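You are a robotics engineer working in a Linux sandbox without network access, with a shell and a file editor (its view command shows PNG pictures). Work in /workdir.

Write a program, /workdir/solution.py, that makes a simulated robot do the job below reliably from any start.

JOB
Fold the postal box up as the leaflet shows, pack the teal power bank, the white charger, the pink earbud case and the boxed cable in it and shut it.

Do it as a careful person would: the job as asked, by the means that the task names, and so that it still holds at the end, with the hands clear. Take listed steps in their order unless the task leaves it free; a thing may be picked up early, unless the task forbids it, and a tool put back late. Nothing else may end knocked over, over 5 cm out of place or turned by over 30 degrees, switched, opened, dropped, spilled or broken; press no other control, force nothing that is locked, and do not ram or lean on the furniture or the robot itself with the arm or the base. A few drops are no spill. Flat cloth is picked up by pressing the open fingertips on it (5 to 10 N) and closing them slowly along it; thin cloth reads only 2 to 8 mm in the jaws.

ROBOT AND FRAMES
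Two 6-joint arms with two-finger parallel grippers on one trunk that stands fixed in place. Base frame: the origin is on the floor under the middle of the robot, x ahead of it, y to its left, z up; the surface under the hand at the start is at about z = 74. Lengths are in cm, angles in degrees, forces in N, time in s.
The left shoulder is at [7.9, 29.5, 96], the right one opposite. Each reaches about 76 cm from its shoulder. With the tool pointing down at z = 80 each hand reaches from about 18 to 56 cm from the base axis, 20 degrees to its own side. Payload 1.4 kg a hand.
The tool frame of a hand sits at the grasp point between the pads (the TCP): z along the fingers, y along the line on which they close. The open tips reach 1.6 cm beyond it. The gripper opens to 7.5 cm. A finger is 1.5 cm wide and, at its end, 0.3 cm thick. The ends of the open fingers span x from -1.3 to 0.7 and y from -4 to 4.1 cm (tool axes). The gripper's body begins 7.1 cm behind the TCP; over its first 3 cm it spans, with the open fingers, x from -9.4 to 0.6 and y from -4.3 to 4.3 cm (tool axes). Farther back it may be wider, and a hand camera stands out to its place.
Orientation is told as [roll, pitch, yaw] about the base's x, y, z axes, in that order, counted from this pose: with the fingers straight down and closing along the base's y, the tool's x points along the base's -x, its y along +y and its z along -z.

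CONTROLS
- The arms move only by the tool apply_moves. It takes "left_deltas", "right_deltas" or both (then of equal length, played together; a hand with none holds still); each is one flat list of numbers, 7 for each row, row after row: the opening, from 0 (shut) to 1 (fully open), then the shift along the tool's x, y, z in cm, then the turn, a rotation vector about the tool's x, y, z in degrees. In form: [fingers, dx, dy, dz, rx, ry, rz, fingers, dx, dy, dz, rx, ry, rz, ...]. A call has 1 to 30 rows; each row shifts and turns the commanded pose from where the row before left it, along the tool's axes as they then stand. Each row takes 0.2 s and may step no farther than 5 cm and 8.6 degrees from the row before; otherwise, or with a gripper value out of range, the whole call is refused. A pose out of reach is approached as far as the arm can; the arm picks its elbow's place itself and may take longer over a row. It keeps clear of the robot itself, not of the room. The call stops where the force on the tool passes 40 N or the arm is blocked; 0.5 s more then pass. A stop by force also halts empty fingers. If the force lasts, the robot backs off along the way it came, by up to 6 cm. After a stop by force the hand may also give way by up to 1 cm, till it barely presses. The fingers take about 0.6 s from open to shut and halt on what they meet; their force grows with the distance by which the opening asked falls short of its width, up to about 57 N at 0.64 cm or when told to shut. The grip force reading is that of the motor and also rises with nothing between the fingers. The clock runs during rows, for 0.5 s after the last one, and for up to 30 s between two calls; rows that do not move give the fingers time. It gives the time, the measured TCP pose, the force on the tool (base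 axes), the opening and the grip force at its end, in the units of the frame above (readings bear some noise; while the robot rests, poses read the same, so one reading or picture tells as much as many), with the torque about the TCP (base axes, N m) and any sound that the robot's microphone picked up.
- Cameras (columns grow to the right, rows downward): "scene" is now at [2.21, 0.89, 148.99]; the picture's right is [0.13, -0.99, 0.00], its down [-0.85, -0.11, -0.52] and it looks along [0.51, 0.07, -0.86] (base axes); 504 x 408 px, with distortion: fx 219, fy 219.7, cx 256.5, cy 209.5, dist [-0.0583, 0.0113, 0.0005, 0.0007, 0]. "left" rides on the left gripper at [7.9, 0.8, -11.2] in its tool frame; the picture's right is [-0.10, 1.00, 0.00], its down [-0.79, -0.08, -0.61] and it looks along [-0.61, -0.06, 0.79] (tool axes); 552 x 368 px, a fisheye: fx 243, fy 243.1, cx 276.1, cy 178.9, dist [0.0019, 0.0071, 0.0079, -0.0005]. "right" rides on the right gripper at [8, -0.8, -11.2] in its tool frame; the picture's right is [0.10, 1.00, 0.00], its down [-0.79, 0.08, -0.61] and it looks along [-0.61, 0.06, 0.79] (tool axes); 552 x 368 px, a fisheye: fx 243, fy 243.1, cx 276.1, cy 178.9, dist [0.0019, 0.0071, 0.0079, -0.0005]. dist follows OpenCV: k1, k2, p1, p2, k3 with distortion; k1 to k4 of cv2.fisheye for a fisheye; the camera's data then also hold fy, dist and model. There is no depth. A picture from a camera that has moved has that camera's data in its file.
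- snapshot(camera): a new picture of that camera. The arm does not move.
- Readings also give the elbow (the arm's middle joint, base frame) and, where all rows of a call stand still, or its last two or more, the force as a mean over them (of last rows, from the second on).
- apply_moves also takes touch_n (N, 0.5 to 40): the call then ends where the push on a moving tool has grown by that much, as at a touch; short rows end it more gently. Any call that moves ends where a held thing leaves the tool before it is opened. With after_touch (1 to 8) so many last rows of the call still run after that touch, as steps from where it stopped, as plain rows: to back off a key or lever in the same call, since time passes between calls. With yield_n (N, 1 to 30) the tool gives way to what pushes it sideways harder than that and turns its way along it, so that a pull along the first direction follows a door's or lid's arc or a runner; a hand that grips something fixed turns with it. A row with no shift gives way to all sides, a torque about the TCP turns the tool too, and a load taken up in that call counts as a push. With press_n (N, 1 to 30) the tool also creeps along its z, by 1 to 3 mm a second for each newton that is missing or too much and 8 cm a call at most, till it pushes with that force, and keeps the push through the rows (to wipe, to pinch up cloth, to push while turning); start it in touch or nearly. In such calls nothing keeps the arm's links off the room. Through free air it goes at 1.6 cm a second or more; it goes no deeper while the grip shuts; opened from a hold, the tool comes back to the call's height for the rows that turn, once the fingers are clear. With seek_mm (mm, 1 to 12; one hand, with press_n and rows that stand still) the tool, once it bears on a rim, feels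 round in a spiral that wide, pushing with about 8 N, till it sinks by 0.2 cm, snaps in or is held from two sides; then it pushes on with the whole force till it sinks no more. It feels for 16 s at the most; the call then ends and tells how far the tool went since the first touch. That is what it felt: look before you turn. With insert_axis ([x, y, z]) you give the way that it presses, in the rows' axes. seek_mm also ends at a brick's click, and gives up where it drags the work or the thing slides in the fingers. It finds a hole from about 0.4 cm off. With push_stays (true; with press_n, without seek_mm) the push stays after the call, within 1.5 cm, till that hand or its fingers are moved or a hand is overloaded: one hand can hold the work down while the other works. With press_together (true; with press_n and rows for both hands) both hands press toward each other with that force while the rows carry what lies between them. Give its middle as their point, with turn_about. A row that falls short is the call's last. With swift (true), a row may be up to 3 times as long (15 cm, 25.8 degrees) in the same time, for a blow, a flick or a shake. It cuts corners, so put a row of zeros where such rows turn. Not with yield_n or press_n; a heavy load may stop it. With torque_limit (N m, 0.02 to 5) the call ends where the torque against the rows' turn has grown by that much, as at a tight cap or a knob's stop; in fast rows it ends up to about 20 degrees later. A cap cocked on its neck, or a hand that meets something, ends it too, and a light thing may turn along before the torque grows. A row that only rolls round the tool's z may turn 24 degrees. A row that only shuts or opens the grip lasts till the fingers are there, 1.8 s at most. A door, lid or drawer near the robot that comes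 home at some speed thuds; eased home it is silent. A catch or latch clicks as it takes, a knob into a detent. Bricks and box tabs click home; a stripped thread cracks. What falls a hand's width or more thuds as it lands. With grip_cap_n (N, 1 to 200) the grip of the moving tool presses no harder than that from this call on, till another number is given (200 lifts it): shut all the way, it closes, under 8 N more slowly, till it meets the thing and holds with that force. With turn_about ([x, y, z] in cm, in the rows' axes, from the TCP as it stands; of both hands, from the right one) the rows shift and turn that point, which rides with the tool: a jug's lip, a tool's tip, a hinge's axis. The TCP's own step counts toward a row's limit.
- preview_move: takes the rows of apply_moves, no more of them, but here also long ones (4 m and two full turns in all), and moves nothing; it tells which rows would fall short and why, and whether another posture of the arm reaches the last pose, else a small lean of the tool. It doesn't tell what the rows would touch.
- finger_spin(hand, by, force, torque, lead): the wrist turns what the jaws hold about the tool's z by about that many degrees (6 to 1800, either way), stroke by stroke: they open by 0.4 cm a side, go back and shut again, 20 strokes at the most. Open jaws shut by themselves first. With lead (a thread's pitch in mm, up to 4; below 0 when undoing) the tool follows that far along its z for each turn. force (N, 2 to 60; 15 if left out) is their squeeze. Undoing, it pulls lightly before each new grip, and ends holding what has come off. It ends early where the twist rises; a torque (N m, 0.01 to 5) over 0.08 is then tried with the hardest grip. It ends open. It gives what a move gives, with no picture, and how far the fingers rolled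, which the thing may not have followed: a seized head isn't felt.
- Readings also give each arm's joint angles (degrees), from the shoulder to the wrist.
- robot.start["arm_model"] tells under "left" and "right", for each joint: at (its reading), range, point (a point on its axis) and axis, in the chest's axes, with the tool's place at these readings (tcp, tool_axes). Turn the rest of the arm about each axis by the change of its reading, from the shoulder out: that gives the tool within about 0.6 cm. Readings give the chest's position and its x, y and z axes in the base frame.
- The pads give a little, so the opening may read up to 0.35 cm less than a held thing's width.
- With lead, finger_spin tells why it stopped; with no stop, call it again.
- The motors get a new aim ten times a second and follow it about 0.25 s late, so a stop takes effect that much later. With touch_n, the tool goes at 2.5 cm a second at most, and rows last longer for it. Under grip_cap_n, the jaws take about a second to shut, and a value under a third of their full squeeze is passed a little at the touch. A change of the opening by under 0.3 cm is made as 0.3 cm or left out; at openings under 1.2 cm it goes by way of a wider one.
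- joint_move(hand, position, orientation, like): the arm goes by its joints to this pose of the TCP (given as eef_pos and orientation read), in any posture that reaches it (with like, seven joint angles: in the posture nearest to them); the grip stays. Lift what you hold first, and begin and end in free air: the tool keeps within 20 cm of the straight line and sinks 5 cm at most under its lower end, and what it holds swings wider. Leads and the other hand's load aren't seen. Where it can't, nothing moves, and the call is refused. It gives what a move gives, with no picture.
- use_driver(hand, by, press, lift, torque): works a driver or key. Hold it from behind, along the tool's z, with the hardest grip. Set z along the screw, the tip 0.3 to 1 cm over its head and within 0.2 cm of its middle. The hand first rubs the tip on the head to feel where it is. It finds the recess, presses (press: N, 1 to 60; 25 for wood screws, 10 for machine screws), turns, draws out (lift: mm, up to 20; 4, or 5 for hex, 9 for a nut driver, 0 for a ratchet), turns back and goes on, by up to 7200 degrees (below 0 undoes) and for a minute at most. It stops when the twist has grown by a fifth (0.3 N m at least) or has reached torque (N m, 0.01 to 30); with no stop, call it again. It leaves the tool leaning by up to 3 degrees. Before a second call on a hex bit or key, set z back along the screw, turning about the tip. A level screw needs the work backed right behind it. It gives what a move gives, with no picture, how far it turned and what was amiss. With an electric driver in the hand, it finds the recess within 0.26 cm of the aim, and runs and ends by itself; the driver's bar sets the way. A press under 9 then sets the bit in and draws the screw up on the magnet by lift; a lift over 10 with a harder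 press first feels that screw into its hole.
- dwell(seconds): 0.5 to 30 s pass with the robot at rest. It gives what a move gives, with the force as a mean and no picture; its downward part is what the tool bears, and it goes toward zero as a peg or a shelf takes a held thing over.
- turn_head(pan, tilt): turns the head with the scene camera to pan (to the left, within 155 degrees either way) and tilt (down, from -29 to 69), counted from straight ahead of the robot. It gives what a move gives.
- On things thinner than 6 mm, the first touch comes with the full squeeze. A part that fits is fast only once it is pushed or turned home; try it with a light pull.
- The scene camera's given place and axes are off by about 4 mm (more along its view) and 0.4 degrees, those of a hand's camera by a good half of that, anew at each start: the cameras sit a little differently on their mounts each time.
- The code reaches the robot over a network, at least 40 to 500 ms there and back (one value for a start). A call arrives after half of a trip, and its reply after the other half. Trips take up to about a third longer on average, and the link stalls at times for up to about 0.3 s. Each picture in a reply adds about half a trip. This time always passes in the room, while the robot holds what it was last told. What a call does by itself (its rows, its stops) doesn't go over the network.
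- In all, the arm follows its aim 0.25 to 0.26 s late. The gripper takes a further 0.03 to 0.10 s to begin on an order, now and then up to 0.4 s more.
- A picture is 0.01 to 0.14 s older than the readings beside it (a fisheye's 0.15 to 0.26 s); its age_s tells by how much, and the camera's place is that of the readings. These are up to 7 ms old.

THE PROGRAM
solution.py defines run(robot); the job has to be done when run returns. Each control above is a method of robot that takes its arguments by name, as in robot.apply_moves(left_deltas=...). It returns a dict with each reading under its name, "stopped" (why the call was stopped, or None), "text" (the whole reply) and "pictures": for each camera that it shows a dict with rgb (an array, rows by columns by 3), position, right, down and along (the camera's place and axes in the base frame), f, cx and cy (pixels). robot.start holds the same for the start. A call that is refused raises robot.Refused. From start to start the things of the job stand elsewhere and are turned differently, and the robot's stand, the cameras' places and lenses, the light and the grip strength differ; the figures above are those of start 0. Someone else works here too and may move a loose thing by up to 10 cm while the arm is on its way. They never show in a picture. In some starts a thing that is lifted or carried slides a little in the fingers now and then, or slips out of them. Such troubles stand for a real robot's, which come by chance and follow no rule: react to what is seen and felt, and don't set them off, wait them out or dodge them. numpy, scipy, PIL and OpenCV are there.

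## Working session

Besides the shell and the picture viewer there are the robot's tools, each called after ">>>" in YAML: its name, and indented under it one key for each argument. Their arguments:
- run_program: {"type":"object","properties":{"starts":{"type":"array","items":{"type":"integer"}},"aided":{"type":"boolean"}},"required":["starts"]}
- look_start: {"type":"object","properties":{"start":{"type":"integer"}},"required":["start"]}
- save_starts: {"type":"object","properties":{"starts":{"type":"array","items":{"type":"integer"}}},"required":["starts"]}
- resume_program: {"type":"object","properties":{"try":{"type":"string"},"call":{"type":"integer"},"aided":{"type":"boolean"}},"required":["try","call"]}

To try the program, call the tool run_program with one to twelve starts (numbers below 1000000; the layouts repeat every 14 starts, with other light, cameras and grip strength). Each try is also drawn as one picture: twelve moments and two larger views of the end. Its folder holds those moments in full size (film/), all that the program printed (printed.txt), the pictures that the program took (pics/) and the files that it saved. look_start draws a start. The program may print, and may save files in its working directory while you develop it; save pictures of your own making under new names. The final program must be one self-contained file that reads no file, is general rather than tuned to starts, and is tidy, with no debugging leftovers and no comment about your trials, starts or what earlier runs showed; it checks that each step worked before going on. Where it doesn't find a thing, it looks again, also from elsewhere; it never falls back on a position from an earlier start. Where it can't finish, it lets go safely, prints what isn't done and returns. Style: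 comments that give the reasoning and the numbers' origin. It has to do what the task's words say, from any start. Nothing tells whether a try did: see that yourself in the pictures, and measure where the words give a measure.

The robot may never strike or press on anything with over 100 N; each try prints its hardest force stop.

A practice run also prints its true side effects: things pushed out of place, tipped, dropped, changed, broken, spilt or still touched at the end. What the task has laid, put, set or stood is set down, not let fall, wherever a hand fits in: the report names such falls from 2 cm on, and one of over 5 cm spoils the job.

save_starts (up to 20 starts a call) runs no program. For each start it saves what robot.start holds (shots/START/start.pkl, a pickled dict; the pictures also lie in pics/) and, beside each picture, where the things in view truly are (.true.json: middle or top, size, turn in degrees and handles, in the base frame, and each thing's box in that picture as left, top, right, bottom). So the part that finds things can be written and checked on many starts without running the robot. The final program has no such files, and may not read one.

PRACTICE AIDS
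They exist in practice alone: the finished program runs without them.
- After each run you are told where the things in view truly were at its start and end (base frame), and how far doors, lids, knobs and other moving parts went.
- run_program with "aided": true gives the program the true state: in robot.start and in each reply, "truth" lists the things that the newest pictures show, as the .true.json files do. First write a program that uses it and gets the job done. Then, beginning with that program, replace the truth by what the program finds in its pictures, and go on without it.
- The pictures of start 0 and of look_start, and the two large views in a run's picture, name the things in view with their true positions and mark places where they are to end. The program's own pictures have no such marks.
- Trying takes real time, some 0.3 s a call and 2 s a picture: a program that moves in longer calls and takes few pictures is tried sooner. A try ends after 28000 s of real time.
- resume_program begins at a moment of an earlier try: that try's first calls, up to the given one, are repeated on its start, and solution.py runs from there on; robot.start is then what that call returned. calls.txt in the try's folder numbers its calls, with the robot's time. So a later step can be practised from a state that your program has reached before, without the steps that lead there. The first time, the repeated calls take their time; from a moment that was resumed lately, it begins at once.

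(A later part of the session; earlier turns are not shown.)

```bash
cd /workdir && cat src/p_pack.py src/t_run.py src/y_dev.py; cat mk.sh; cat tmp/e.py
```

```text
    # ------------------------------------------------------------ packing

    def support(self, point):
        """The height of what a thing at this place lies on."""
        if abs(self.blank.local(point)[:2]).max() < 9:
            return TABLE + CARD
        return TABLE + TRAY * (cv2.pointPolygonTest(np.float32(self.tray), np.float32(point[:2]), True) > -1)

    def over(self, foot, heading, rise, pitch=20):
        """The left hand with its jaws across a heading and its fingertips `rise` cm above where
        they grip a thing. The wedge-shaped fingers fit between the walls best when pitched."""
        R = about(Z, heading - 180) @ about(-Y, pitch) @ DOWN
        return foot + (0.55 + rise) * Z - TIP * R[:, 2], R

    def handy(self, foot, heading):
        """How much room the arm has for gripping at a place, and the better of the two headings."""
        return max((min(self.arms.room('left', *self.over(foot, way, rise)) for rise in (0, HOVER)), way) for way in (heading, heading + 180))

    def packed(self, name, foot, heading):
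        """Whether a thing lies in the box, clear of where the wings and the tuck flap come down."""
        length, width, _, cut = ITEMS[name][0]
        corners = np.array([(a * (length - cut), b * (width - cut), 0) for a in (-0.5, 0.5) for b in (-0.5, 0.5)])
        u, v, _ = self.blank.local(foot + corners @ about(Z, heading).T).T
        return abs(u).max() < 8.5 and -8.4 < v.min() and v.max() < 7.3

    def take_stock(self):
        """Where the things are that aren't packed yet. Looks into the box, then over the tray and,
        while something is missing, from elsewhere."""
        def note(view, near):
            for name in ITEMS:
                places[name] = places.get(name) or find_item(view, name, near, self.support)
                itemnote(self, name, places[name], view)  #D

        places, middle = {}, self.blank.world([0, 0, 0])
        pose = self.over(self.blank.world([-4, 0, 0]), self.blank.yaw + 180, 0, 10)
        self.arms.travel('left', *self.arms.raised('left', *pose, 15), SPAN, 12)
        note(self.look('left'), [middle[:2]])
        centre, sides, angle = cv2.minAreaRect(np.float32(self.tray))
        tray, across = np.array([*centre, TABLE]), angle + 90 * (sides[0] > sides[1])
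        everywhere = np.vstack([self.tray[::5], np.linspace(tray, middle, 5)[:, :2]])
        for spot in (tray, None, (tray + middle) / 2, tray + 10 * Y):
            if all(places.values()):
                break
            if spot is None:
                self.park('left')
            else:
                spot = spot + 4 * unit((SHOULDER['left'] - spot) * [1, 1, 0])
                pose = self.over(spot, self.handy(spot, across)[1], 0)
                self.arms.travel('left', *self.arms.raised('left', *pose, 14), SPAN, 12)
            note(self.arms.view('scene' if spot is None else 'left'), everywhere)
        return {name: place for name, place in places.items() if place is None or not self.packed(name, *place)}

    def home_in(self, name, place, pose_for):
        """Bring the left hand over a thing, and look till it lies where it is expected: it may
        have been moved meanwhile. Gives its place, or None if it has gone."""
        for _ in range(4):
            pose = pose_for(*place)
            if pose is None:
                return None
            self.arms.travel('left', *pose, HOVER)
            view = self.arms.view('left')
            was, place = place[0], find_item(view, name, [place[0][:2]], self.support)
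            itemnote(self, name, place, view)  #D
            if place is None or np.linalg.norm(place[0] - was) < 1.2:
                return place
        return None

    def draw_nearer(self, name, place):
        """Hook a leaning finger over a thing's far top edge and slide it toward the shoulder."""
        length, width, height, _ = ITEMS[name][0]

        def hooked(foot, heading):
            out, depth = max(((about(Z, heading + a)[:, 0], width if a % 180 else length) for a in range(0, 360, 90)),
                             key=lambda way: way[0] @ (foot - SHOULDER['left']))
            hook = foot + (height - 0.6) * Z + (depth / 2 + 1.2) * out
            poses = [(hook - TIP * R[:, 2], R) for lean in (50, 57, 64) for side in (1, -1) for R in [straddle(out, side, lean)]]
            return max(poses, key=lambda pose: min(8, *(self.arms.ease('left', pose[0] + up * Z, pose[1]) for up in (0, 3)))) + (out,)

        place = self.home_in(name, place, lambda *place: (hooked(*place)[0] + 3 * Z, hooked(*place)[1], 0))
        if place is None:
            return
        p, R, out = hooked(*place)
        # a grip from above reaches about 52 cm from the shoulder
        far = np.clip(np.linalg.norm((place[0] - SHOULDER['left'])[:2]) - 46, 3, 16)
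        lag = self.arms.settle('left', p + 2 * Z, R, 0)
        path = [(*pushing('left', p - d * out + lag, R, p - d * out + TIP * R[:, 2], -9 * Z), 0) for d in np.linspace(0, far, 5)]
        self.arms.move({'left': [(p + lag, R, 0)] + path}, step=0.8)
        self.arms.move({'left': [(p - (far - 1) * out + 5 * Z, R, 0)]}, step=2)
        brief('hook')  #D

    def has(self, name):
        return abs(self.arms.get('left', 'gripper_width') - ITEMS[name][0][1] + 0.15) < 0.6

    def pick(self, name, place):
        """Grip a thing across its width and lift it. Gives whether the hand has it."""
        def above(foot, heading):
            room, heading = self.handy(foot, heading)
            return (*self.over(foot, heading, HOVER), SPAN) if room > 3 else None

        place = self.home_in(name, place, above)
        if place is None:
            return False
        foot, heading = place[0], self.handy(*place)[1]
        opening = min(SPAN, ITEMS[name][0][1] + (1.4 if self.support(foot) == TABLE + CARD else 2.2))
        lag = self.arms.settle('left', *self.over(foot, heading, 3), opening)
        p, R = self.over(foot, heading, 0)
        self.arms.move({'left': [(p + lag, R, opening)]}, step=0.8, touch_n=14)
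        if self.arms.true('left')[0][2] < p[2] + 0.9:
            self.arms.shift('left', 0, 0, still=6, grip_cap_n=SQUEEZE)
        if not self.has(name):
            self.open_and_rise(opening)
            return False
        self.arms.shift('left', 3 * Z, step=1.5, holding=True)
        return self.has(name)

    def open_and_rise(self, opening):
        self.arms.shift('left', 0, opening, still=3)
        self.arms.shift('left', HOVER * Z, step=1.5)
        self.arms.shift('left', 0, SPAN, grip_cap_n=200)

    def stow(self, name):
        """Set the thing in the left hand down at its place in the box."""
        u, v, facing = ITEMS[name][1]
        heading = self.handy(self.blank.world([u, v, CARD]), facing + self.blank.yaw)[1]
        self.arms.travel('left', *self.over(self.blank.world([u, v, CARD]), heading, HOVER + 1), 0, HOVER + 1.8, holding=True)
        if self.has(name):
            self.look('left')
            # if it has slid in the fingers and meets a wall, try nearer to the middle
            for share in (1, 0.7, 0.4):
                slot = self.blank.world([share * u, share * v, CARD])
                lag = self.arms.settle('left', *self.over(slot, heading, HOVER), 0, holding=True)
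                p, R = self.over(slot, heading, -0.1)
                self.arms.move({'left': [(p + lag, R, 0)]}, step=0.8, touch_n=12, holding=True)
                if self.arms.true('left')[0][2] < p[2] + 2.6 or not self.has(name):
                    break
        self.open_and_rise(ITEMS[name][0][1] + 0.8)

    def pack(self):
        """Near things go first, which clears the way for sliding the far ones within reach."""
        self.set_down()
        self.park('right')
        for _ in range(16):
            stage(self, 'stock')  #D
            places = self.take_stock()
            if not places:
                return
            found = [name for name in places if places[name]]
            if not found:
                raise Trouble(f'the {next(iter(places))} is not to be seen')
            name = min(found, key=lambda name: np.linalg.norm(places[name][0] - SHOULDER['left']))
            brief(name[:4])  #D
            if self.handy(*places[name])[0] < 5:
                self.draw_nearer(name, places[name])
            elif self.pick(name, places[name]):
                self.stow(name)
                brief('in')  #D
            else:
                self.arms.shift('left', 0, SPAN, grip_cap_n=200)
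        raise Trouble('the things do not get into the box')

    # ------------------------------------------------------------ the whole job

    def fold_sides(self):
        for name in ('near side', 'far side'):
            if self.blank.bent[name] < 72:
                self.crease(name)

    def fold_back_ears(self):
        """An ear under 83 degrees would jam the rising back wall."""
        self.fold_in('far back ear', 84, 100, (ASIDE, 41, -13, -2), gap=1.15)
        self.fold_in('near back ear', 84, 100, (MIDDLE, 41, -12, 0), gap=1.15)

    def fold_back(self):
        for _ in range(3):
            self.raise_back()
            if self.slope() > 25:
                return
        raise Trouble('the back wall does not stay up')

    def fold_lid_flaps(self):
        """The wings are creased nearly square, to slide in beside the walls. The tuck flap is
        creased only halfway, because its spring is all that keeps the lid shut."""
        for name in ('far wing', 'near wing'):
            self.fold_in(name, 77, 178, (MIDDLE, 39, -5, -46, 19), steady={'back wall': 48, 'lid': 4})
        self.fold_in('tuck', 38, 100, (MIDDLE, 39, -8, 0))

    def set_down(self):
        """Leave the box where the left hand reaches all of its floor."""
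        away = np.subtract(self.spot(39, -6, 0), (self.blank.x, self.blank.y))
        if self.held or abs(away).max() > 2 or abs(self.blank.yaw) > 8:
            self.present(MIDDLE, 39, -6, 0)
            self.release_front()

    def let_go(self):
        """Set down what the hands hold, and take them away."""
        if self.arms.opening['right'] < 3:
            self.arms.shift('right', 0, 3.5, still=3)
        self.arms.shift('right', 4 * Z, step=1.5)
        self.park('right')
        self.release_front()
        self.arms.shift('left', 3 * Z, step=1.5, grip_cap_n=200)
        self.park('left')


def run(robot):
    """Work through the leaflet. After a setback the hands let go, the box is found afresh and
    the step is taken up again from what is then seen."""
    job = Job(robot)
    steps = [(job.fold_sides, 'the sides are not folded up'), (job.fold_front_ears, 'the front ears are not turned in'),
             (job.fold_front, 'the front wall is not locked'), (job.fold_back_ears, 'the back ears are not turned in'),
             (job.fold_back, 'the back wall is not raised'), (job.fold_lid_flaps, "the lid's flaps are not folded"),
             (job.pack, 'the things are not all packed'), (job.shut, 'the lid is not shut')]
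    job, steps = devsteps(robot, job, steps)  #D
    for _ in range(6):
        try:
            if not DEV.pop('skip survey', 0):  #D
                job.survey()  #U
            while steps:
                steps[0][0]()
                steps.pop(0)
            job.park('left', 'right')
            finale(job)  #D
            print('The box is folded, packed and shut.')
            return
        except (Trouble, robot.Refused) as trouble:
            print('Setback:', trouble)
            setback(job, trouble)  #D
            job.let_go()
    print('Not done:', '; '.join(undone for _, undone in steps))

np.set_printoptions(suppress=True, linewidth=200)
TRUTH = {}; DEV = {'n': 0, 'draw': True, 'quiet': False}
CALL = 0; LAST = [None]; ITEMLOG = []
def log(*a):
    a = [x.round(1) if isinstance(x, np.ndarray) else x for x in a]
    if DEV.get('loud', True): print(*a)
    with open('detail.txt', 'a') as f: print(*a, file=f)
def quietly(*a):
    with open('detail.txt', 'a') as f: print(*a, file=f)
def brief(*a):
    if not DEV.get('loud', True): print(*a, end=' ', flush=True)
def stage(job, name):
    savestate(job)
    log(f'== {name} call {job.robot.calls}'); brief(f"\n[{''.join(w[0] for w in name.split()) if ' ' in name else name}@{job.robot.calls}]")
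def tname(n):
    return {'tuck': 'lid flap', 'floor': ''}.get(n, n.replace('near', 'right').replace('far', 'left').replace('wing', 'lid wing'))
def tell(*names):
    return ','.join(f"{TRUTH[tname(n)]['now']:.0f}" + '?' * (TRUTH[tname(n)]['call'] < DEV['spy'].calls - 3) if tname(n) in TRUTH else '?' for n in names)
def tall(tag=''):
    b = TRUTH.get('postal box')
    log('  ', tag, b and (b['centre'], round(b['yaw'] % 360 - 180), b['tilt']), {n: round(TRUTH[tname(n)]['now']) for n in PANELS if tname(n) in TRUTH and abs(TRUTH[tname(n)]['now']) > 1})
class Spy:
    def __init__(s, r): s.r = r; s.start = r.start; s.Refused = r.Refused; s.calls = 0; s.take(r.start); DEV['spy'] = s
    def take(s, rd):
        tr = rd.get('truth') or []
        new = {t['name'].replace('postal box ', ''): t for t in (tr['things'] if isinstance(tr, dict) else tr)}
        for t in new.values(): t['call'] = getattr(s, 'calls', 0)
        TRUTH.update(new)
        if 'lid' in new and 'back wall' not in new and 'postal box' in TRUTH:
            b = TRUTH['postal box']; B = true_blank(); q = (np.array(new['lid']['centre']) - b['centre']) @ B.R; l = new['lid']['now']
            TRUTH['back wall'] = dict(now=np.degrees(np.arctan2(q[2], BACK - q[1]) - np.arctan2(8.15 * sin(l), 4.81 + 8.15 * cos(l))), call=new['lid']['call'])
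        for l in rd.get('text', '').split('\n'):
            if 'sound' in l or 'click' in l or 'thud' in l: log('   HEARD', l[:100])
        return rd
    def __getattr__(s, k):
        def f(**kw):
            s.calls += 1
            if s.calls > DEV.get('maxcalls', 9999): brief('MAXCALLS'); raise SystemExit
            return s.take(getattr(s.r, k)(**kw))
        return f
def drawn(view, blank):
    im = view.rgb[:, :, ::-1].astype(np.uint8).copy()
    m = Marks(view, blank); miss, sure = m.match(3)
    for q, d, f, o in zip(m.uv, miss, sure, m.outer):
        cv2.circle(im, (int(round(q[0])), int(round(q[1]))), 1, (255, 0, 255) if np.isnan(f) else ((0, 255, 0) if o else (255, 255, 0)) if f > 0.4 and abs(d) < 2 else (0, 0, 255), -1)
    return im
def seen(cam, view, fit, guess, doubt):
    import pickle
    DEV['n'] += 1; b = TRUTH.get('postal box'); blank = fit.blank; now = DEV['spy'].calls
    fresh = {n: TRUTH[tname(n)]['now'] for n in PANELS if tname(n) in TRUTH and TRUTH[tname(n)]['call'] >= now - 1}
    err = (np.array([blank.x, blank.y, blank.yaw]) - [(t := true_blank()).x, t.y, t.yaw]).round(1) if b and b['call'] >= now - 1 else np.zeros(3)
    off = [f'{n} {blank.bent[n]:.0f}/{fresh[n]:.0f}' for n in fresh if abs(blank.bent[n] - fresh[n]) > 5 or doubt.get(n, 0) > 7]
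    log(f"  v{DEV['n']} {cam[0]} c{now} {fit.share:.2f} at {blank.x:.1f},{blank.y:.1f},{blank.yaw:.0f}" + (f' t{blank.tilt:.0f}' if blank.tilt else '') + f" err{err}", *([view.skew.round(1), view.slip.round(1)] if view.tool else []), *off)
    if fit.share < 0.62 or abs(err[:2]).max() > 2: brief(f"<v{DEV['n']} {fit.share:.2f} {abs(err[:2]).max():.1f}>")
    if DEV['draw']:
        cv2.imwrite(f"v{DEV['n']:03d}.jpg", drawn(view, blank))
        as_dict = lambda B: dict(x=B.x, y=B.y, yaw=B.yaw, bent=dict(B.bent), tilt=B.tilt)
        pickle.dump(dict(picture=small(view.picture), cam=cam, call=now, who=callers(), tool=view.tool, opening=view.opening, skew=view.skew, slip=view.slip, mount=view.mount, limbs=view.limbs,
                         blank=as_dict(blank), guess=as_dict(guess), doubt=doubt, start=fit.start, share=fit.share, truth=fresh, box=b), open(f"v{DEV['n']:03d}.pkl", 'wb'))
def itemnote(job, name, place, view):
    import pickle
    t = TRUTH.get(name)
    if place is not None and ITEMLOG == ['old']: return
    (log if place else quietly)('   item', name[:5], ITEMLOG, *([place[0].round(1), round(place[1])] if place else ['NO']), *([t['centre'], round(t['yaw'] + 90), t['tilt'] or ''] if t else []))
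    ITEMLOG[:] = ['old']
    if DEV.get('lastview') is not view:
        DEV['lastview'] = view; DEV['n'] += 1
        pickle.dump(dict(picture=small(view.picture), tool=view.tool, opening=view.opening, skew=view.skew, slip=view.slip, mount=view.mount, limbs=view.limbs, tag=name, truth=dict(TRUTH)), open(f"i{DEV['n']:03d}.pkl", 'wb'))
MOMENTS = []
def devsteps(robot, job, steps):
    global CALL, STATES
    DEV.update(OPTIONS)
    if MOMENTS:
        _, CALL, first, state = min(MOMENTS, key=lambda m: abs(m[0] - robot.start['clock'])); STATES = [state]
        if first: DEV['first'] = first
    names = [f.__name__ for f, _ in steps]
    if CALL: DEV['skip survey'] = not DEV.get('survey'); DEV['maxcalls'] += CALL
    job = resumed(robot, call=CALL) if CALL else Job(Spy(robot))
    keep = names[names.index(DEV.get('first', names[0])):names.index(DEV.get('last', names[-1])) + 1]
    return job, [(getattr(job, n), u) for n, (_, u) in zip(names, steps) if n in keep]
def setback(job, trouble):
    log('SETBACK', trouble, job.robot.calls); DEV['setbacks'] = DEV.get('setbacks', 0) + 1
    if DEV['setbacks'] > DEV.get('maxsetbacks', 1): finale(job); raise SystemExit
def finale(job):
    job.robot.snapshot(camera='scene')
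    if TRUTH: print('END', job.robot.calls, tell('front wall', 'back wall', 'lid', 'tuck', 'near wing', 'far wing'))
def from_truth(job):
    for c in ('scene', 'left', 'right'): job.robot.snapshot(camera=c)
    b = TRUTH['postal box']
    job.blank = true_blank(); job.blank.bent = ({n: TRUTH[tname(n)]['now'] if tname(n) in TRUTH else 0. for n in PANELS})

NOTE = []
def note(foot):
    a, h = foot.arms, foot.hand
    if DEV.get('steps'): a.robot.snapshot(camera=h)
    NOTE.append(f"r{foot.roll:.0f}:{tell(*DEV['flap'].split(',')) if DEV.get('steps') else ''} S{foot.squeeze():.0f} w{a.get(h, 'gripper_width'):.1f}" + (f" N{foot.felt():.0f}" if abs(foot.felt() - foot.push) > 4 else ''))
def peek(job):
    job.robot.snapshot(camera='right'); job.robot.snapshot(camera='scene')
def cheat(job):
    job.robot.snapshot(camera='right'); job.robot.snapshot(camera='scene')
    for n in PANELS:
        if tname(n) in TRUTH: job.blank.bent[n] = TRUTH[tname(n)]['now']

def stopnote(t):
    import inspect
    if 'as much as' in t: return log('   touch')
    who = '<'.join(f.function for f in inspect.stack()[2:5])
    t = t.replace('out of reach, approached as far as the arm can', 'OOR').replace('(1 is at the shoulder)', '').replace('the force on the tool passed its limit at', 'force').split('(the readings')[0]
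    log('   STOP', who + ' ' + t[:110]); brief('STOP', who.split('<')[0], t.split('the arm ')[-1].replace('would meet the ', '')[:22] if 'OOR' in t else t[-28:]); DEV['stops'] = DEV.get('stops', 0) + 1
    if DEV['stops'] > DEV.get('maxstops', 2): log(*NOTE); raise SystemExit

def resumed(robot, run=None, call=None):
    job = Job(Spy(robot)); from_truth(job); DEV.update(quiet=True)
    job.robot.calls += call
    d = [d for d in STATES if d['calls'] <= call][-1]
    job.edge, job.tray = d['edge'], np.array(d['tray']); a = job.arms
    if len(job.tray) < 10:
        corners = np.array([[32.8, 17.8], [63.3, 8.3], [67.5, 21.6], [37, 31.2]]); job.tray = np.linspace(corners, np.roll(corners, -1, axis=0), 30, axis=1).reshape(-1, 2)
    for h in SHOULDER: a.skew[h], a.slip[h], a.mounts[h] = np.array(d['skew'][h]), np.array(d['slip'][h]), [np.array(m) for m in d['mount'][h]]
    job.blank.bent = {**d['bent']}
    if DEV.get('cheat', True): cheat(job)
    for h in SHOULDER: a.lessons[h] = [(a.skew[h], a.slip[h])] if a.skew[h].any() else []
    if d.get('taken'):
        job.taken, job.grip, job.held = tuple(d['taken']), tuple(np.array(g) for g in d['grip']), Blank(*d['held'][:3], None, d['held'][3]); a.opening['left'] = 0.
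    return job
def savestate(job):
    import json; a = job.arms
    if job.edge is None: return
    with open('states.txt', 'a') as f: print(json.dumps(dict(calls=job.robot.calls, taken=job.taken, grip=job.held and [g.round(4).tolist() for g in job.grip], held=job.held and [float(v) for v in (job.held.x, job.held.y, job.held.yaw, job.held.tilt)], edge=float(job.edge), tray=job.tray.round(1).tolist(), bent={k: round(float(v)) for k, v in job.blank.bent.items()},
        skew={h: a.skew[h].round(2).tolist() for h in SHOULDER}, slip={h: a.slip[h].round(2).tolist() for h in SHOULDER}, mount={h: [np.median(a.mounts[h], axis=0).round(2).tolist()] if a.mounts[h] else [] for h in SHOULDER})), file=f)
def state(job, tag=''):
    if not DEV.get('states'): return
    job.robot.snapshot(camera='left'); job.robot.snapshot(camera='right'); a = job.arms
    p, R = a.true('left'); t = job.blank.local(p + R @ [0, -a.get('left', 'gripper_width') / 2, TIP]) - [0, 8.64, 0]
    log(tag, tell('front wall', 'wall top', 'inner wall'), tabat(), '|', tell('near side', 'far side'), '|', tell('near front ear', 'far front ear'), t[1:].round(1), a.get('left', 'ft_force').round(), f"w{a.get('left', 'gripper_width'):.1f} g{a.get('left', 'grip_force'):.0f}", *([TRUTH['postal box']['centre'][:2], TRUTH['postal box']['tilt']] if DEV.get('box') != (str(TRUTH['postal box']['centre'][:2]), TRUTH['postal box']['tilt']) else []))
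    DEV['box'] = str(TRUTH['postal box']['centre'][:2]), TRUTH['postal box']['tilt']

def lidstate(job, tag=''):
    if not DEV.get('lids'): return
    for c in ('scene', 'left', 'right'): job.robot.snapshot(camera=c)
    b = TRUTH['postal box']; a = job.arms
    log(tag, tell('back wall', 'lid', 'tuck'), '|', tell('near wing', 'far wing'), '|', tell('near back ear', 'far back ear'), a.get('right', 'ft_force').round(), a.get('left', 'ft_force').round(), b['centre'][:2], round(b['yaw'] % 360 - 180), b['tilt'] or '')
def small(p):
    return {**p, 'rgb': cv2.imencode('.png', np.asarray(p['rgb'], np.uint8))[1]}
def callers():
    import inspect
    return [f.function for f in inspect.stack()[2:7]]

def tabat():
    f, a, b = (TRUTH[n]['now'] for n in ('front wall', 'wall top', 'inner wall'))
    return f"tab {4.8 * cos(f) + .68 * cos(f + a) + 4.83 * cos(f + a + b):.2f}" if a + b > 150 else ''

def true_blank(B=None):
    b = TRUTH['postal box']; yaw = b['yaw'] % 360 - 180; tilt = float(b['tilt']) if b['tilt'] > 2.5 else 0.
    c = np.array(b['centre']) - Blank(0, 0, yaw, None, tilt).world([0, 0, CARD / 2])
    return Blank(c[0], c[1], yaw, B and B.bent, tilt)
#!/bin/bash
# mk.sh experiment.py : builds solution.py from the parts and an experiment
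cd /workdir; cat src/[a-x]_*.py src/y_dev.py $1 > solution.py; python -m py_compile solution.py
OPTIONS = dict(loud=False, steps=False, maxstops=12, maxcalls=1400, lids=True, states=True, maxsetbacks=2)
```

```bash
cd /workdir && cat src/b_see.py
```

```text
# ---------------------------------------------------------------- the blank
# Its own frame: origin on the table under the middle of the floor panel, u across (away
# from the robot), v along it toward the front wall, z up. Sizes in cm, read off rectified
# pictures of the flat blank. A panel: parent, a point of its crease, outward way, outline.

CARD = 0.27
FRONT, BACK, HIGH = 8.64, -8.68, 4.95       # the floor's creases; the height of the lid's


def mirrored(half):
    return half + [(-u, v) for u, v in reversed(half)]


PANELS = {
    'floor': (None, (0, 0), (0, 1), mirrored([(9.15, -8.68), (9.15, 8.64)])),
    'front wall': ('floor', (0, 8.64), (0, 1), mirrored([(9.3, 8.64), (9.3, 13.44)])),
    'wall top': ('front wall', (0, 13.44), (0, 1), mirrored([(9.0, 13.44), (9.0, 14.12)])),
    'inner wall': ('wall top', (0, 14.12), (0, 1), mirrored(
        [(9.0, 14.12), (8.67, 18.62), (6.8, 18.62), (6.6, 18.95), (3.6, 18.95), (3.4, 18.62)])),
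    'back wall': ('floor', (0, -8.68), (0, -1), mirrored([(9.3, -8.68), (9.3, -13.49)])),
    'lid': ('back wall', (0, -13.49), (0, -1), mirrored([(8.85, -13.49), (8.85, -29.8)])),
    'tuck': ('lid', (0, -29.8), (0, -1), mirrored([(8.35, -29.8), (7.1, -33.9)])),
}
for _end, _s in (('near', -1), ('far', 1)):
    for _name, _parent, _crease, _out, _outline in (
            ('side', 'floor', (9.15, 0), (_s, 0), [(9.15, -8.4), (14.0, -8.4), (14.0, 8.3), (9.15, 8.3)]),
            ('front ear', _end + ' side', (11.6, 8.31), (0, 1),
             [(9.6, 8.3), (13.85, 8.3), (13.85, 12.1), (12.8, 14.2), (9.6, 14.2)]),
            ('back ear', _end + ' side', (11.6, -8.31), (0, -1),
             [(9.6, -8.4), (13.85, -8.4), (13.85, -12.0), (12.8, -14.0), (9.6, -14.0)]),
            ('wing', 'lid', (8.74, -22.5), (_s, 0),
             [(8.74, -14.15), (10.25, -14.9), (11.25, -16.0), (12.7, -18.6), (12.7, -27.67), (8.74, -29.1)])):
        PANELS[f'{_end} {_name}'] = (_parent, (_s * _crease[0], _crease[1]), _out,
                                     [(_s * u, v) for u, v in _outline])


def rim(outline, step=0.7):
    """Points round a flat outline, at half the card's thickness, and their tangents."""
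    corners = np.array([(u, v, CARD / 2) for u, v in outline])
    points, tangents = [], []
    for a, b in zip(corners, np.roll(corners, -1, axis=0)):
        n = max(1, round(np.linalg.norm(b - a) / step))
        points += [a + (b - a) * (i + 0.5) / n for i in range(n)]
        tangents += [unit(b - a)] * n
    return np.array(points), np.array(tangents)


RIMS = {name: rim(panel[3]) for name, panel in PANELS.items()}
OWNER = np.concatenate([[name] * len(RIMS[name][0]) for name in PANELS])
SPLITS = np.flatnonzero(OWNER[1:] != OWNER[:-1]) + 1
CREASED = np.concatenate([abs((RIMS[name][0][:, :2] - crease) @ out) < 0.12 for name, (_, crease, out, _) in PANELS.items()])
FLAT_RIMS = np.concatenate([points for points, _ in RIMS.values()])
# a crease counts once, with its flap
DOUBLE = (OWNER == 'floor') | ~CREASED & (distance.cdist(FLAT_RIMS, FLAT_RIMS[CREASED & (OWNER != 'floor')]).min(axis=1) < 0.36)

# The things to pack. Length, width and height (of the charger, without its prongs) and how much
# of each corner is cut off; then the place on the box's floor: u, v and the heading of the long
# side. The places keep clear of the wings and the tuck flap, which come down inside the walls,
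# and leave gaps for the fingers. Last, the hue as a window of angles, and the least saturation.
ITEMS = {'teal power bank': ((9.2, 5.6, 2.0, 0.5), (2.7, -3.3, 180), (165, 199, 0.35)),
         'white charger': ((5.4, 3.6, 2.0, 0.3), (-5., -2.9, 90), None),
         'pink earbud case': ((5.6, 4.4, 2.1, 0.9), (-4., 3.9, 180), (300, 355, 0.22)),
         'boxed cable': ((7.0, 4.8, 1.8, 0.), (3.5, 3.2, 180), (69, 100, 0.5))}
TRAY = 0.7              # the tray's height


def about(axis, angle):
    return turn(np.multiply.outer(angle, axis))


class Blank:
    """Where the blank is believed to lie, how far each crease is bent, and how far it is
    tipped over the floor's front edge. With arrays for numbers it is many guesses at once."""

    def __init__(self, x, y, yaw, bent=None, tilt=0.):
        self.x, self.y, self.yaw, self.tilt = x, y, yaw, tilt
        self.bent = dict(bent or dict.fromkeys(PANELS, 0.))
        self.R = about(Z, yaw) @ about(-X, tilt)
        self.origin = np.stack([x, y, TABLE + 0 * x], -1) + FRONT * (about(Z, yaw) - self.R)[..., 1]

    def axes(self):
        return self.R

    def world(self, point):
        return np.asarray(point, float) @ self.R.T + self.origin

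    def local(self, point):
        return (point - self.origin) @ self.R

    def frames(self):
        """For each panel, the turn and shift that take flat coordinates to the base frame."""
        frames = {None: (self.R, self.origin)}
        for name, (parent, crease, out, _) in PANELS.items():
            R, t = frames[parent]
            pivot, bend = np.array([*crease, CARD / 2]), about([out[1], -out[0], 0], self.bent[name])
            frames[name] = (R @ bend, t + (R @ (pivot - bend @ pivot)[..., None])[..., 0])
        return frames

    def rims(self):
        """The points of all panels' rims, their tangents and the panels' normals, in the base frame."""
        frames, parts = self.frames(), []
        for name, (points, tangents) in RIMS.items():
            R, t = frames[name][0].swapaxes(-1, -2), frames[name][1][..., None, :]
            parts.append((points @ R + t, tangents @ R, (0 * points + Z) @ R))
        return [np.concatenate(part, axis=-2) for part in zip(*parts)]

    def hides(self, eye, points):
        """Whether some panel stands between the eye and each point."""
        hidden, frames = np.zeros(len(points), bool), self.frames()
        for name, panel in PANELS.items():
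            R, t = frames[name]
            start, rays = (eye - t) @ R, (points - eye) @ R
            share = (CARD / 2 - start[2]) / (rays[:, 2] + 1e-9)
            hit, corners = start[:2] + share[:, None] * rays[:, :2], cv2.convexHull(np.float32(panel[3]))[:, 0]
            inward = unit(np.roll(corners, -1, axis=0) - corners)[:, ::-1] * [-1, 1]
            hidden |= ((share > 0) & ((1 - share) * abs(rays[:, 2]) > 0.2)
                       & (np.sum((hit[:, None] - corners) * inward, axis=2).min(axis=1) > -0.1))
        return hidden


# ---------------------------------------------------------------- pictures

APEX = (0.46, 0.19)      # where a fingertip's point shows: tool x, and y beyond the pad
COARSE = 4               # pixels to a cell where whole silhouettes are compared


def sample(image, uv, order=1):
    return ndimage.map_coordinates(image, [uv[..., 1], uv[..., 0]], order=order)


def grid(xs, ys, z):
    return np.stack(np.meshgrid(xs, ys, [z], indexing='ij'), -1)[:, :, 0].astype(float)


class View:
    """One picture. A hand's camera rides on the tool, whose true pose differs from the one
    read by a turn `skew` (degrees) about the TCP and a shift `slip` (cm); the camera sits
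    `mount` (cm, tool axes) off its given place. `tints` gathers the table's colour as this
    camera renders it; `limbs` are points of the arms that may be in the way."""

    def __init__(self, picture, tints, limbs=(), tool=None, opening=SPAN, skew=(0, 0, 0), slip=(0, 0, 0), mount=(0, 0, 0)):
        self.picture, self.tool, self.opening = picture, tool, opening
        self.limbs = limbs  #D
        self.skew, self.slip, self.mount = (np.array(v, float) for v in (skew, slip, mount))
        self.rgb = np.asarray(picture['rgb'], np.float32)
        log = np.log(cv2.GaussianBlur(self.rgb, (0, 0), 0.9) + 2)
        self.light, self.open = log.mean(axis=2), self.open_pixels()
        # log(red / green) and log(green / blue) ignore shadows
        red, yellow = log[..., 0] - log[..., 1], log[..., 1] - log[..., 2]
        uv = self.project(grid(np.arange(33, 57), np.arange(-36, 37), TABLE))
        spots = np.array([sample(image, uv, 0) for image in (red, yellow, self.light, self.open)]).reshape(4, -1).T
        spots = spots[(abs(spots[:, 0] - 0.04) < 0.07) & (abs(spots[:, 1] - 0.135) < 0.085) & (spots[:, 2] > 4) & (spots[:, 3] > 0)]
        if len(spots) > 80:
            tints.append(np.median(spots[:, :2], axis=0))
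        tint = np.median(tints, axis=0) if tints else (0.04, 0.135)
        self.red, self.yellow = red - tint[0], yellow - tint[1]
        # lit card lies 0.14 and 0.16 from the table, shaded card up to thrice as far the same way
        astray = abs(self.yellow - 1.25 * self.red)
        self.card = (np.clip((self.red + self.yellow - 0.04) / 0.22, 0, 1) * np.clip(3 - 10 * astray, 0, 1)
                     * np.clip(3 * (self.light - np.log(12)), 0, 1))
        # fine detail, which is strongest on the card's corrugated edges
        self.busy = cv2.GaussianBlur(abs(self.light - cv2.GaussianBlur(self.light, (0, 0), 2)), (0, 0), 1.5)
        # within 7 cm of an arm, only card and table can be trusted to be what they seem
        self.armless = np.ones_like(self.open)
        for point in limbs:
            size = picture['f'] * 7 / np.linalg.norm(point - self.camera()[0])
            cv2.circle(self.armless, np.int32(self.project(point[None])[0].clip(-2000, 2000)), int(size), 0, -1)
        table = (abs(self.red) < 0.06) & (abs(self.yellow) < 0.07) & (self.light > np.log(40))
        self.clear = np.maximum(np.maximum(self.card, table), self.armless * (astray < 0.3)) * self.open

    def camera(self):
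        axes = np.array([self.picture[k] for k in ('right', 'down', 'along')], float).T
        place = np.array(self.picture['position'], float)
        if self.tool is None:
            return place, axes
        E = turn(self.skew)
        return self.tool[0] + self.slip + E @ (place - self.tool[0] + self.tool[1] @ self.mount), E @ axes

    def project(self, points):
        place, axes = self.camera()
        c, k = self.picture, self.picture['dist']
        x, y, z = np.moveaxis((points - place[..., None, :]) @ axes, -1, 0)
        if c['model'] == 'fisheye':
            r = np.maximum(np.hypot(x, y), 1e-9)
            angle = np.arctan2(r, z)
            a2 = np.minimum(angle**2, 2.)
            gain = angle / r * (1 + a2 * (k[0] + a2 * (k[1] + a2 * (k[2] + a2 * k[3]))))
            x, y = x * gain, y * gain
        else:
            x, y = x / np.maximum(z, 1.), y / np.maximum(z, 1.)
            r2 = np.minimum(x * x + y * y, 4.)
            gain = 1 + r2 * (k[0] + r2 * (k[1] + r2 * k[4]))
            x, y = (x * gain + 2 * k[2] * x * y + k[3] * (r2 + 2 * x * x),
                    y * gain + k[2] * (r2 + 2 * y * y) + 2 * k[3] * x * y)
        return np.stack([c['f'] * x + c['cx'], c['fy'] * y + c['cy']], axis=-1)

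    def on_tool(self, points):
        return self.tool[0] + self.slip + np.array(points, float) @ (turn(self.skew) @ self.tool[1]).T

    def open_pixels(self):
        """1 where the picture shows the room, 0 on its border and on the camera's own gripper."""
        mask = np.zeros(self.rgb.shape[:2], np.float32)
        mask[3:-3, 3:-3] = 1
        if self.tool is not None:
            rows, columns = np.indices(mask.shape) - np.array([self.picture['cy'], self.picture['cx']])[:, None, None]
            mask[(np.hypot(rows, columns) > 266) | (rows > 66) & (abs(columns) < 160)] = 0
            for side in (-1, 1):
                # a finger is a wedge that grows from its tip to 10 cm by 2 cm at its root
                wedge = [(x, side * (self.opening / 2 + y), TIP + 0.15 - depth) for depth in (0, 2, 5, 9)
                         for x in (0.9, -0.2 - depth) for y in (-0.15, 0.5 + 0.22 * depth)]
                cv2.fillConvexPoly(mask, cv2.convexHull(np.int32(self.project(self.on_tool(wedge)).round())), 0)
        return mask

    def find_mount(self):
        """The camera's offset on the open gripper, from where the fingertips show; or None."""
        tips = self.on_tool([[APEX[0], s * (self.opening / 2 + APEX[1]), TIP] for s in (-1, 1)])
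        found = []
        for u, v in self.project(tips):
            patch = cv2.resize(cv2.getRectSubPix(self.rgb.mean(axis=2), (40, 40), (u, v + 6)), (160, 160))
            dark, bright = np.percentile(patch[110:], 15), np.median(patch[:20])
            labels, _ = ndimage.label(patch < (dark + bright) / 2)
            rows, columns = np.nonzero(labels == np.argmax(np.bincount(labels[140:].ravel())[1:]) + 1) if labels[140:].any() else ((), ())
            if bright < dark + 25 or len(rows) == 0 or rows.min() < 8:
                return None
            top = rows < rows.min() + 10
            found.append([u + (columns[top].mean() - 79.5) / 4, v + 6 + (rows[top].mean() - 79.5) / 4])
        axes = turn(self.skew) @ self.tool[1]
        J = np.stack([(self.project(tips - 0.1 * a) - self.project(tips)).ravel() / 0.1 for a in axes.T], axis=1)
        miss = (found - self.project(tips)).ravel()
        offset = np.linalg.solve(J.T @ J + 2 * np.eye(3), J.T @ miss)
        return self.mount + offset if np.abs(miss - J @ offset).max() < 1.2 else None


def silhouette(uv, shape, scale=1):
    """The pixels that the panels cover, given those of their rims' points."""
    mask = np.zeros(shape, np.uint8)
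    for part in np.split(np.int32(16 * ((uv + 0.5) / scale - 0.5)), SPLITS):
        cv2.fillPoly(mask, [part], 1, shift=4)
    return mask


def search(score, spread, seed=0):
    """Where `score` is highest: guesses are drawn round zero, then round the best of each
    draw (the cross-entropy method)."""
    random, mean, cover = np.random.default_rng(seed), 0. * spread, np.diag(spread**2.)
    for _ in range(12):
        guesses = random.multivariate_normal(mean, cover, 64)
        best = guesses[np.argsort(-score(guesses))[:10]]
        cover, mean = 0.45 * cover + 0.55 * np.cov(best.T) + 0.3 * np.outer(*[best.mean(axis=0) - mean] * 2), best.mean(axis=0)
    return mean


class Marks:
    """The rim points that a picture should show: on the silhouette, as an edge against other
    card, or as a dark line (a shallow crease, or a sheet seen edge-on)."""

    def __init__(self, view, blank):
        (points, tangents, normals), eye = blank.rims(), view.camera()[0]
        uv = view.project(points)
        covered = silhouette(uv, view.light.shape)
        keep = np.flatnonzero(~DOUBLE & (sample(view.open, uv, 0) > 0))
        keep = keep[~blank.hides(eye, points[keep])]
        points, tangents, normals, uv = points[keep], tangents[keep], normals[keep], uv[keep]
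        across = unit(view.project(points + 0.2 * tangents) - uv)[:, ::-1] * [1, -1]
        ahead, behind = (np.any([sample(covered, uv + k * s * across, 0) for k in (3, 6)], axis=0) for s in (1, -1))
        across *= np.where(ahead, -1, 1)[:, None]
        thick = np.sum((view.project(points + normals * CARD / 2) - uv) * across, axis=1)
        width = abs(np.sum((view.project(points + 0.45 * np.cross(normals, tangents)) - uv) * across, axis=1))
        self.view, self.index, self.across, self.cut = view, keep, across, ~CREASED[keep]
        self.outer, self.thin = ahead ^ behind, ~ahead & ~behind
        flat = ahead & behind & ~self.cut & np.array([abs(blank.bent[name]) < 45 for name in OWNER[keep]], bool)
        self.line = np.where(self.thin, abs(thick) + 3, width * flat)
        # a silhouette runs along the card's outermost face, a crease along the nearer one
        self.face = np.where(self.outer, np.sign(thick), np.sign(np.sum((eye - points) * normals, axis=1)) * ~self.cut * ~self.thin)
        self.uv = uv + (thick * self.face)[:, None] * across
        # crowded marks, as on an edge seen end-on, say no more than one every few pixels
        crowd = np.maximum(1 - distance.cdist(uv, uv) / 7, 0).sum(axis=1)
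        # the wall top's two creases lie too close together to tell apart
        faint = flat & ((width < 2.2) | np.isin(OWNER[keep], ('wall top', 'inner wall')))
        self.weight = np.where(self.outer | self.thin, 1, 0.6) * ~faint / crowd

    def offsets(self, blank):
        """How far along their normals the marks move for other guesses."""
        points, _, normals = (part[..., self.index, :] for part in blank.rims())
        return np.sum((self.view.project(points + normals * self.face[:, None] * CARD / 2) - self.uv) * self.across, axis=-1)

    def match(self, reach):
        """How far along its normal each mark finds its edge or line, and how clearly (0 to 1);
        the latter is NaN where something dark is in the way."""
        offsets, normal = np.arange(-reach, reach + 1.), self.across[:, None]

        def profile(image, beside=0.):
            path = self.uv[:, None] + (np.arange(-reach - 3, reach + 4.) + beside)[..., None] * normal
            values = np.mean([sample(image, path + t * normal[..., ::-1] * [1, -1]) for t in (-2, 0, 2)], axis=0)
            threes = (values[:, :-2] + values[:, 1:-1] + values[:, 2:]) / 3
            return threes[:, :-4], values[:, 3:-3], threes[:, 4:]

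        card, light, clear, busy = (profile(image) for image in (self.view.card, self.view.light, self.view.clear, self.view.busy))
        left, right = (profile(self.view.light, s * self.line[:, None])[1] for s in (-1, 1))
        groove, inside = (left + right) / 2 - light[1] - 0.3 * abs(left - right), np.minimum(card[0], card[2]) > 0.6
        shade = abs(light[0] - light[2])
        # a crease is some 6 % darker than the card on both sides, a wall 25 % or more
        step = np.select([kind[:, None] for kind in (self.outer, self.thin, self.line > 0, self.cut)], [
            (card[0] - card[2]) * np.minimum(2 * clear[2], 1), 2.5 * groove, np.maximum(16 * groove * (groove < 0.2), 4 * shade) * inside,
            (14 * busy[1] + shade) * inside], 4 * shade * inside)
        at = np.argmax(np.minimum(step, 0.7 + 0.1 * step) * (1 - 0.4 * (offsets / reach)**2), axis=1)
        near = np.clip(at[:, None] + np.arange(-2, 3), 0, 2 * reach)
        top = np.take_along_axis(step, near, axis=1)
        weight = np.maximum(top - 0.6 * top.max(axis=1, keepdims=True), 1e-6)
        sure = np.clip(2.5 * top.max(axis=1) - 0.6, 0, 1)
        blocked = (sure < 0.5) & (np.minimum(clear[0], clear[2])[:, reach] < 0.4)
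        return np.sum(weight * near, axis=1) / weight.sum(axis=1) - reach, np.where(blocked, np.nan, sure)

    def agreement(self):
        """The weight of the marks that lie on their edges, and of those that could."""
        miss, sure = self.match(3)
        return np.nansum(self.weight * sure / (1 + (miss / 2)**4)), np.sum(self.weight[~np.isnan(sure)])


class Fit:
    """The blank as one picture shows it. `doubt` says how far each number of the `guess` may
    be off: 'place' (cm), 'yaw', 'tilt', the hand's 'skew' (degrees) and 'slip' (cm), and
    the creases by their names. All of these are searched and fitted together."""

    def __init__(self, view, guess, doubt):
        doubt = {'place': 1.5, 'yaw': 3, 'tilt': 0, 'skew': 1.5, 'slip': 0.3, **doubt}
        view = copy.copy(view)      # the fit corrects its pose
        self.view, self.guess, self.names = view, guess, [name for name in PANELS if doubt.get(name)]
        self.start = np.array([0, 0, guess.yaw, guess.tilt, *view.skew, *view.slip, *(guess.bent[n] for n in self.names)])
        self.spread = np.array([doubt[k] for k in ['place'] * 2 + ['yaw', 'tilt'] + ['skew'] * 3 + ['slip'] * 3 + self.names], float)
        shape = np.array(view.card.shape[::-1]) // COARSE
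        self.votes = cv2.resize(view.clear * (2 * view.card - 1), shape, interpolation=cv2.INTER_AREA)
        self.apart = ndimage.distance_transform_edt((view.card < 0.5) & (view.clear > 0.4))
        unknown, tries = np.flatnonzero(self.spread[10:] > 7), []
        small = [self.names[k] for k in unknown if self.names[k].endswith(('wing', 'ear'))]
        # right fits match 0.75 to 0.9 of their marks; the worse the best so far, the wider the search
        for seed, (width, enough) in enumerate(((0, 1), (1.2, 0.8), (1.7, 0.76), (2.4, 0.68), (4, 0.62), (6, 0))):
            z = search(self.overlap, width * (self.spread > 0), seed) if width else np.zeros(len(self.start))
            z, _ = self.refine(z, (9, 5), small)
            if width and self.spread[1] > 0.5:
                z = self.scan(z, 1, 0.35)       # the silhouette says least along the box
            for k in unknown:
                z = self.scan(z, 10 + k, 3.5)
            z, blur = self.refine(z, (6, 4, 3))
            on, of = Marks(view, self.apply(z)).agreement()
            tries.append((1.4 * on - 0.4 * of + self.overlap(z[None])[0], on / max(of, 15), z, blur))
            self.score, self.share, z, blur = max(tries, key=lambda one: one[0])
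            if self.share > enough:
                break
        self.blank, self.unsure = self.apply(z), dict(zip(self.names, (blur * self.spread)[10:]))

    def apply(self, z):
        """Set the view, and give the blank, that are `z` doubts away from the guess."""
        x = self.start + z * self.spread
        self.view.skew, self.view.slip = x[..., 4:7], x[..., 7:10]
        place = [self.guess.x, self.guess.y] + x[..., :2] @ about(Z, self.guess.yaw)[:2, :2].T
        return Blank(*place.T, x.T[2], {**self.guess.bent, **dict(zip(self.names, x.T[10:]))}, x.T[3])

    def overlap(self, zs):
        """How well guesses explain the picture's card: by the area they cover and, as a sheet
        seen edge-on has none, by how close their rims keep to it."""
        uvs = self.view.project(self.apply(zs).rims()[0])
        area = np.array([self.votes[silhouette(uv, self.votes.shape, COARSE) > 0].sum() for uv in uvs])
        stray = np.minimum(sample(self.apart, uvs[:, ~DOUBLE], 0), 12).sum(axis=1)
        return area / 6 - stray / 40 - 3 * np.log(1 + zs**2 / 2).sum(axis=1)

    def scan(self, z, k, stride):
        """Try one number at all values that its doubt allows: a flap that was just worked on, at any angle."""
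        most = 3.3 if self.spread[k] < 15 else 9
        values = np.arange(-most, most, stride / self.spread[k])
        values = values[abs(self.start[k] + values * self.spread[k] - 55) < 68]
        zs = np.tile(z, (1 + len(values), 1))
        zs[1:, k] = values
        edges = np.array([Marks(self.view, self.apply(trial)).agreement() for trial in zs]) @ [1.4, -0.4]
        return zs[np.argmax(edges + self.overlap(zs))]

    def refine(self, z, reaches, but=()):
        """Pull the marks, `but` those of some flaps, onto the picture's edges. Also gives what
        is left of each doubt."""
        for reach in reaches:
            marks = Marks(self.view, self.apply(z))
            miss, sure = marks.match(reach)
            sure = np.nan_to_num(sure) * ~np.isin(OWNER[marks.index], but)
            moves = marks.offsets(self.apply(z + 0.02 * np.eye(len(z) + 1, len(z))))
            J, step = (moves[:-1] - moves[-1]).T / 0.02, 0 * z
            for scale in np.array([0.6, 0.4, 0.3, 0.3, 0.3]) * reach + 0.6:
                # neighbours err alike, so a mark counts as if it were good to 1.5 pixels only
                weight = marks.weight * sure / (1 + ((miss - J @ step) / scale)**2)**2 / 1.5**2
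                prior = 1 / (1 + (z + step)**2 / 4)
                normal = J.T @ (J * weight[:, None]) + np.diag(prior)
                step = np.linalg.solve(normal, J.T @ (weight * miss) - prior * z)
            z = z + step
        return z, np.sqrt(np.diag(np.linalg.inv(normal)))


def table_edge(view, blank):
    """The x of the table's near edge: the last strong brightening on the way to the blank."""
    xs = np.arange(12, blank.x - 10, 0.25)
    light = sample(view.light, view.project(grid(xs, np.arange(-30, 12), TABLE)))
    rise = np.median(light[6:] - light[:-6], axis=1)
    steps = np.flatnonzero((rise == ndimage.maximum_filter1d(rise, 15)) & (rise > 0.35))
    return xs[3 + steps[-1]] if len(steps) else blank.x - 14


def tray_outline(view):
    """Points round the blue tray."""
    spots = grid(np.arange(20, 90, 0.5), np.arange(-10, 55, 0.5), TABLE + 0.6)
    red, green, blue = (sample(view.rgb[..., k], view.project(spots)) for k in range(3))
    labels, count = ndimage.label(ndimage.binary_opening((blue > 1.6 * red) & (blue > 1.2 * green) & (green > 1.25 * red), iterations=1))
    if count == 0:
        raise Trouble('the tray is not to be seen')
    corners = cv2.boxPoints(cv2.minAreaRect(spots[labels == 1 + np.argmax(np.bincount(labels.ravel())[1:])][:, :2].astype(np.float32)))
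    return np.linspace(corners, np.roll(corners, -1, axis=0), 30, axis=1).reshape(-1, 2)


def colour_votes(view, name):
    """For each pixel: 1 if it has a thing's colour, -1 if it has another, 0 if it can't tell."""
    red, yellow = view.red + 0.035, view.yellow + 0.115     # from white rather than from the table
    hue, saturation = np.degrees(np.arctan2(yellow, red)) % 360, np.hypot(red, yellow)
    if ITEMS[name][2]:
        low, high, least = ITEMS[name][2]
        like = np.float32((hue > low) & (hue < high) & (saturation > least) & (view.light > np.log(18)))
        unlike = 1 - like
    else:
        # the charger's top outshines the table; its sides take on the colour of what it lies on
        bright = np.clip((view.light - np.percentile(view.light[view.open > 0], 85) + 0.55) / 0.6, 0, 1)
        like = np.float32(bright * (saturation < 0.075))
        unlike = 1. * ((saturation > 0.25) | (abs(view.red) < 0.04) & (abs(view.yellow) < 0.04) | (view.card > 0.8))
    like = cv2.morphologyEx(like, cv2.MORPH_CLOSE, np.ones((5, 5)))     # over the print
    return view.open * (like - unlike * (1 - like) * np.maximum(view.armless, view.light > np.log(70)))


def find_item(view, name, near, support):
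    """Look for a thing within 13 cm of the points `near`. `support` tells the height of its
    foot at a place. Gives the middle of its foot and the heading of its long side, or None."""
    (length, width, height, cut), votes, eye = ITEMS[name][0], colour_votes(view, name), view.camera()[0]
    spots = grid(*(np.arange(min(along) - 15, max(along) + 15, 0.4) for along in np.transpose(near)), TABLE + 2.4)
    like = np.maximum(sample(votes, view.project(spots)), 0)
    blobs = ndimage.gaussian_filter(like, 3) - ndimage.gaussian_filter(like, 9)
    blobs *= distance.cdist(spots.reshape(-1, 3)[:, :2], near).min(axis=1).reshape(blobs.shape) < 13
    peaks = (blobs == ndimage.maximum_filter(blobs, 11)) & (blobs > 0.15)
    corners = np.array([(a * (length / 2 - cut * k), b * (width / 2 - cut * (1 - k))) for a in (-1, 1) for b in (-1, 1) for k in (0, 1)])
    cell, found = 0.1, []
    for spot in spots[peaks][np.argsort(-blobs[peaks])[:3]]:
        # the picture as it falls on the plane of the thing's top
        top = support(spot) + height
        origin = (eye + (spot - eye) * (eye[2] - top) / (eye[2] - spot[2]))[:2] - 9
        plan = sample(votes, view.project(grid(*(origin[:, None] + np.arange(0, 18, cell)), top)))

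        def covered(x, y, heading):
            rim = origin + 9 + [x, y] + corners @ about(Z, heading)[:2, :2].T
            foot = eye[:2] + (rim - eye[:2]) * (eye[2] - top) / (eye[2] - top + height)
            hull = cv2.convexHull(np.int32((np.r_[rim, foot] - origin)[:, ::-1] / cell + 0.5))
            return cv2.fillConvexPoly(np.zeros(plan.shape, np.uint8), hull, 1) > 0

        def score(guesses):
            return np.array([plan[covered(*guess)].sum() for guess in guesses])

        # a squarish thing also fits fairly well when turned by a right angle
        tries = [base + search(lambda more: score(base + more), np.array([0.8, 0.8, 20])) for base in np.outer((0, 60, 120), Z)]
        best = tries[np.argmax(score(tries))]
        inside = covered(*best)
        beside = ndimage.binary_dilation(inside, iterations=12) & ~inside
        quality = min(plan[inside].mean(), 0.15 - plan[beside].mean())
        found.append((quality, np.array([*origin + 9 + best[:2], top - height]), best[2]))
    quality, *place = max(found, key=lambda one: one[0], default=(0,))
    ITEMLOG[:] = [round(float(one[0]), 2) for one in found]  #D
    return place if quality > (0.33 if view.tool is None else 0.5) else None
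```

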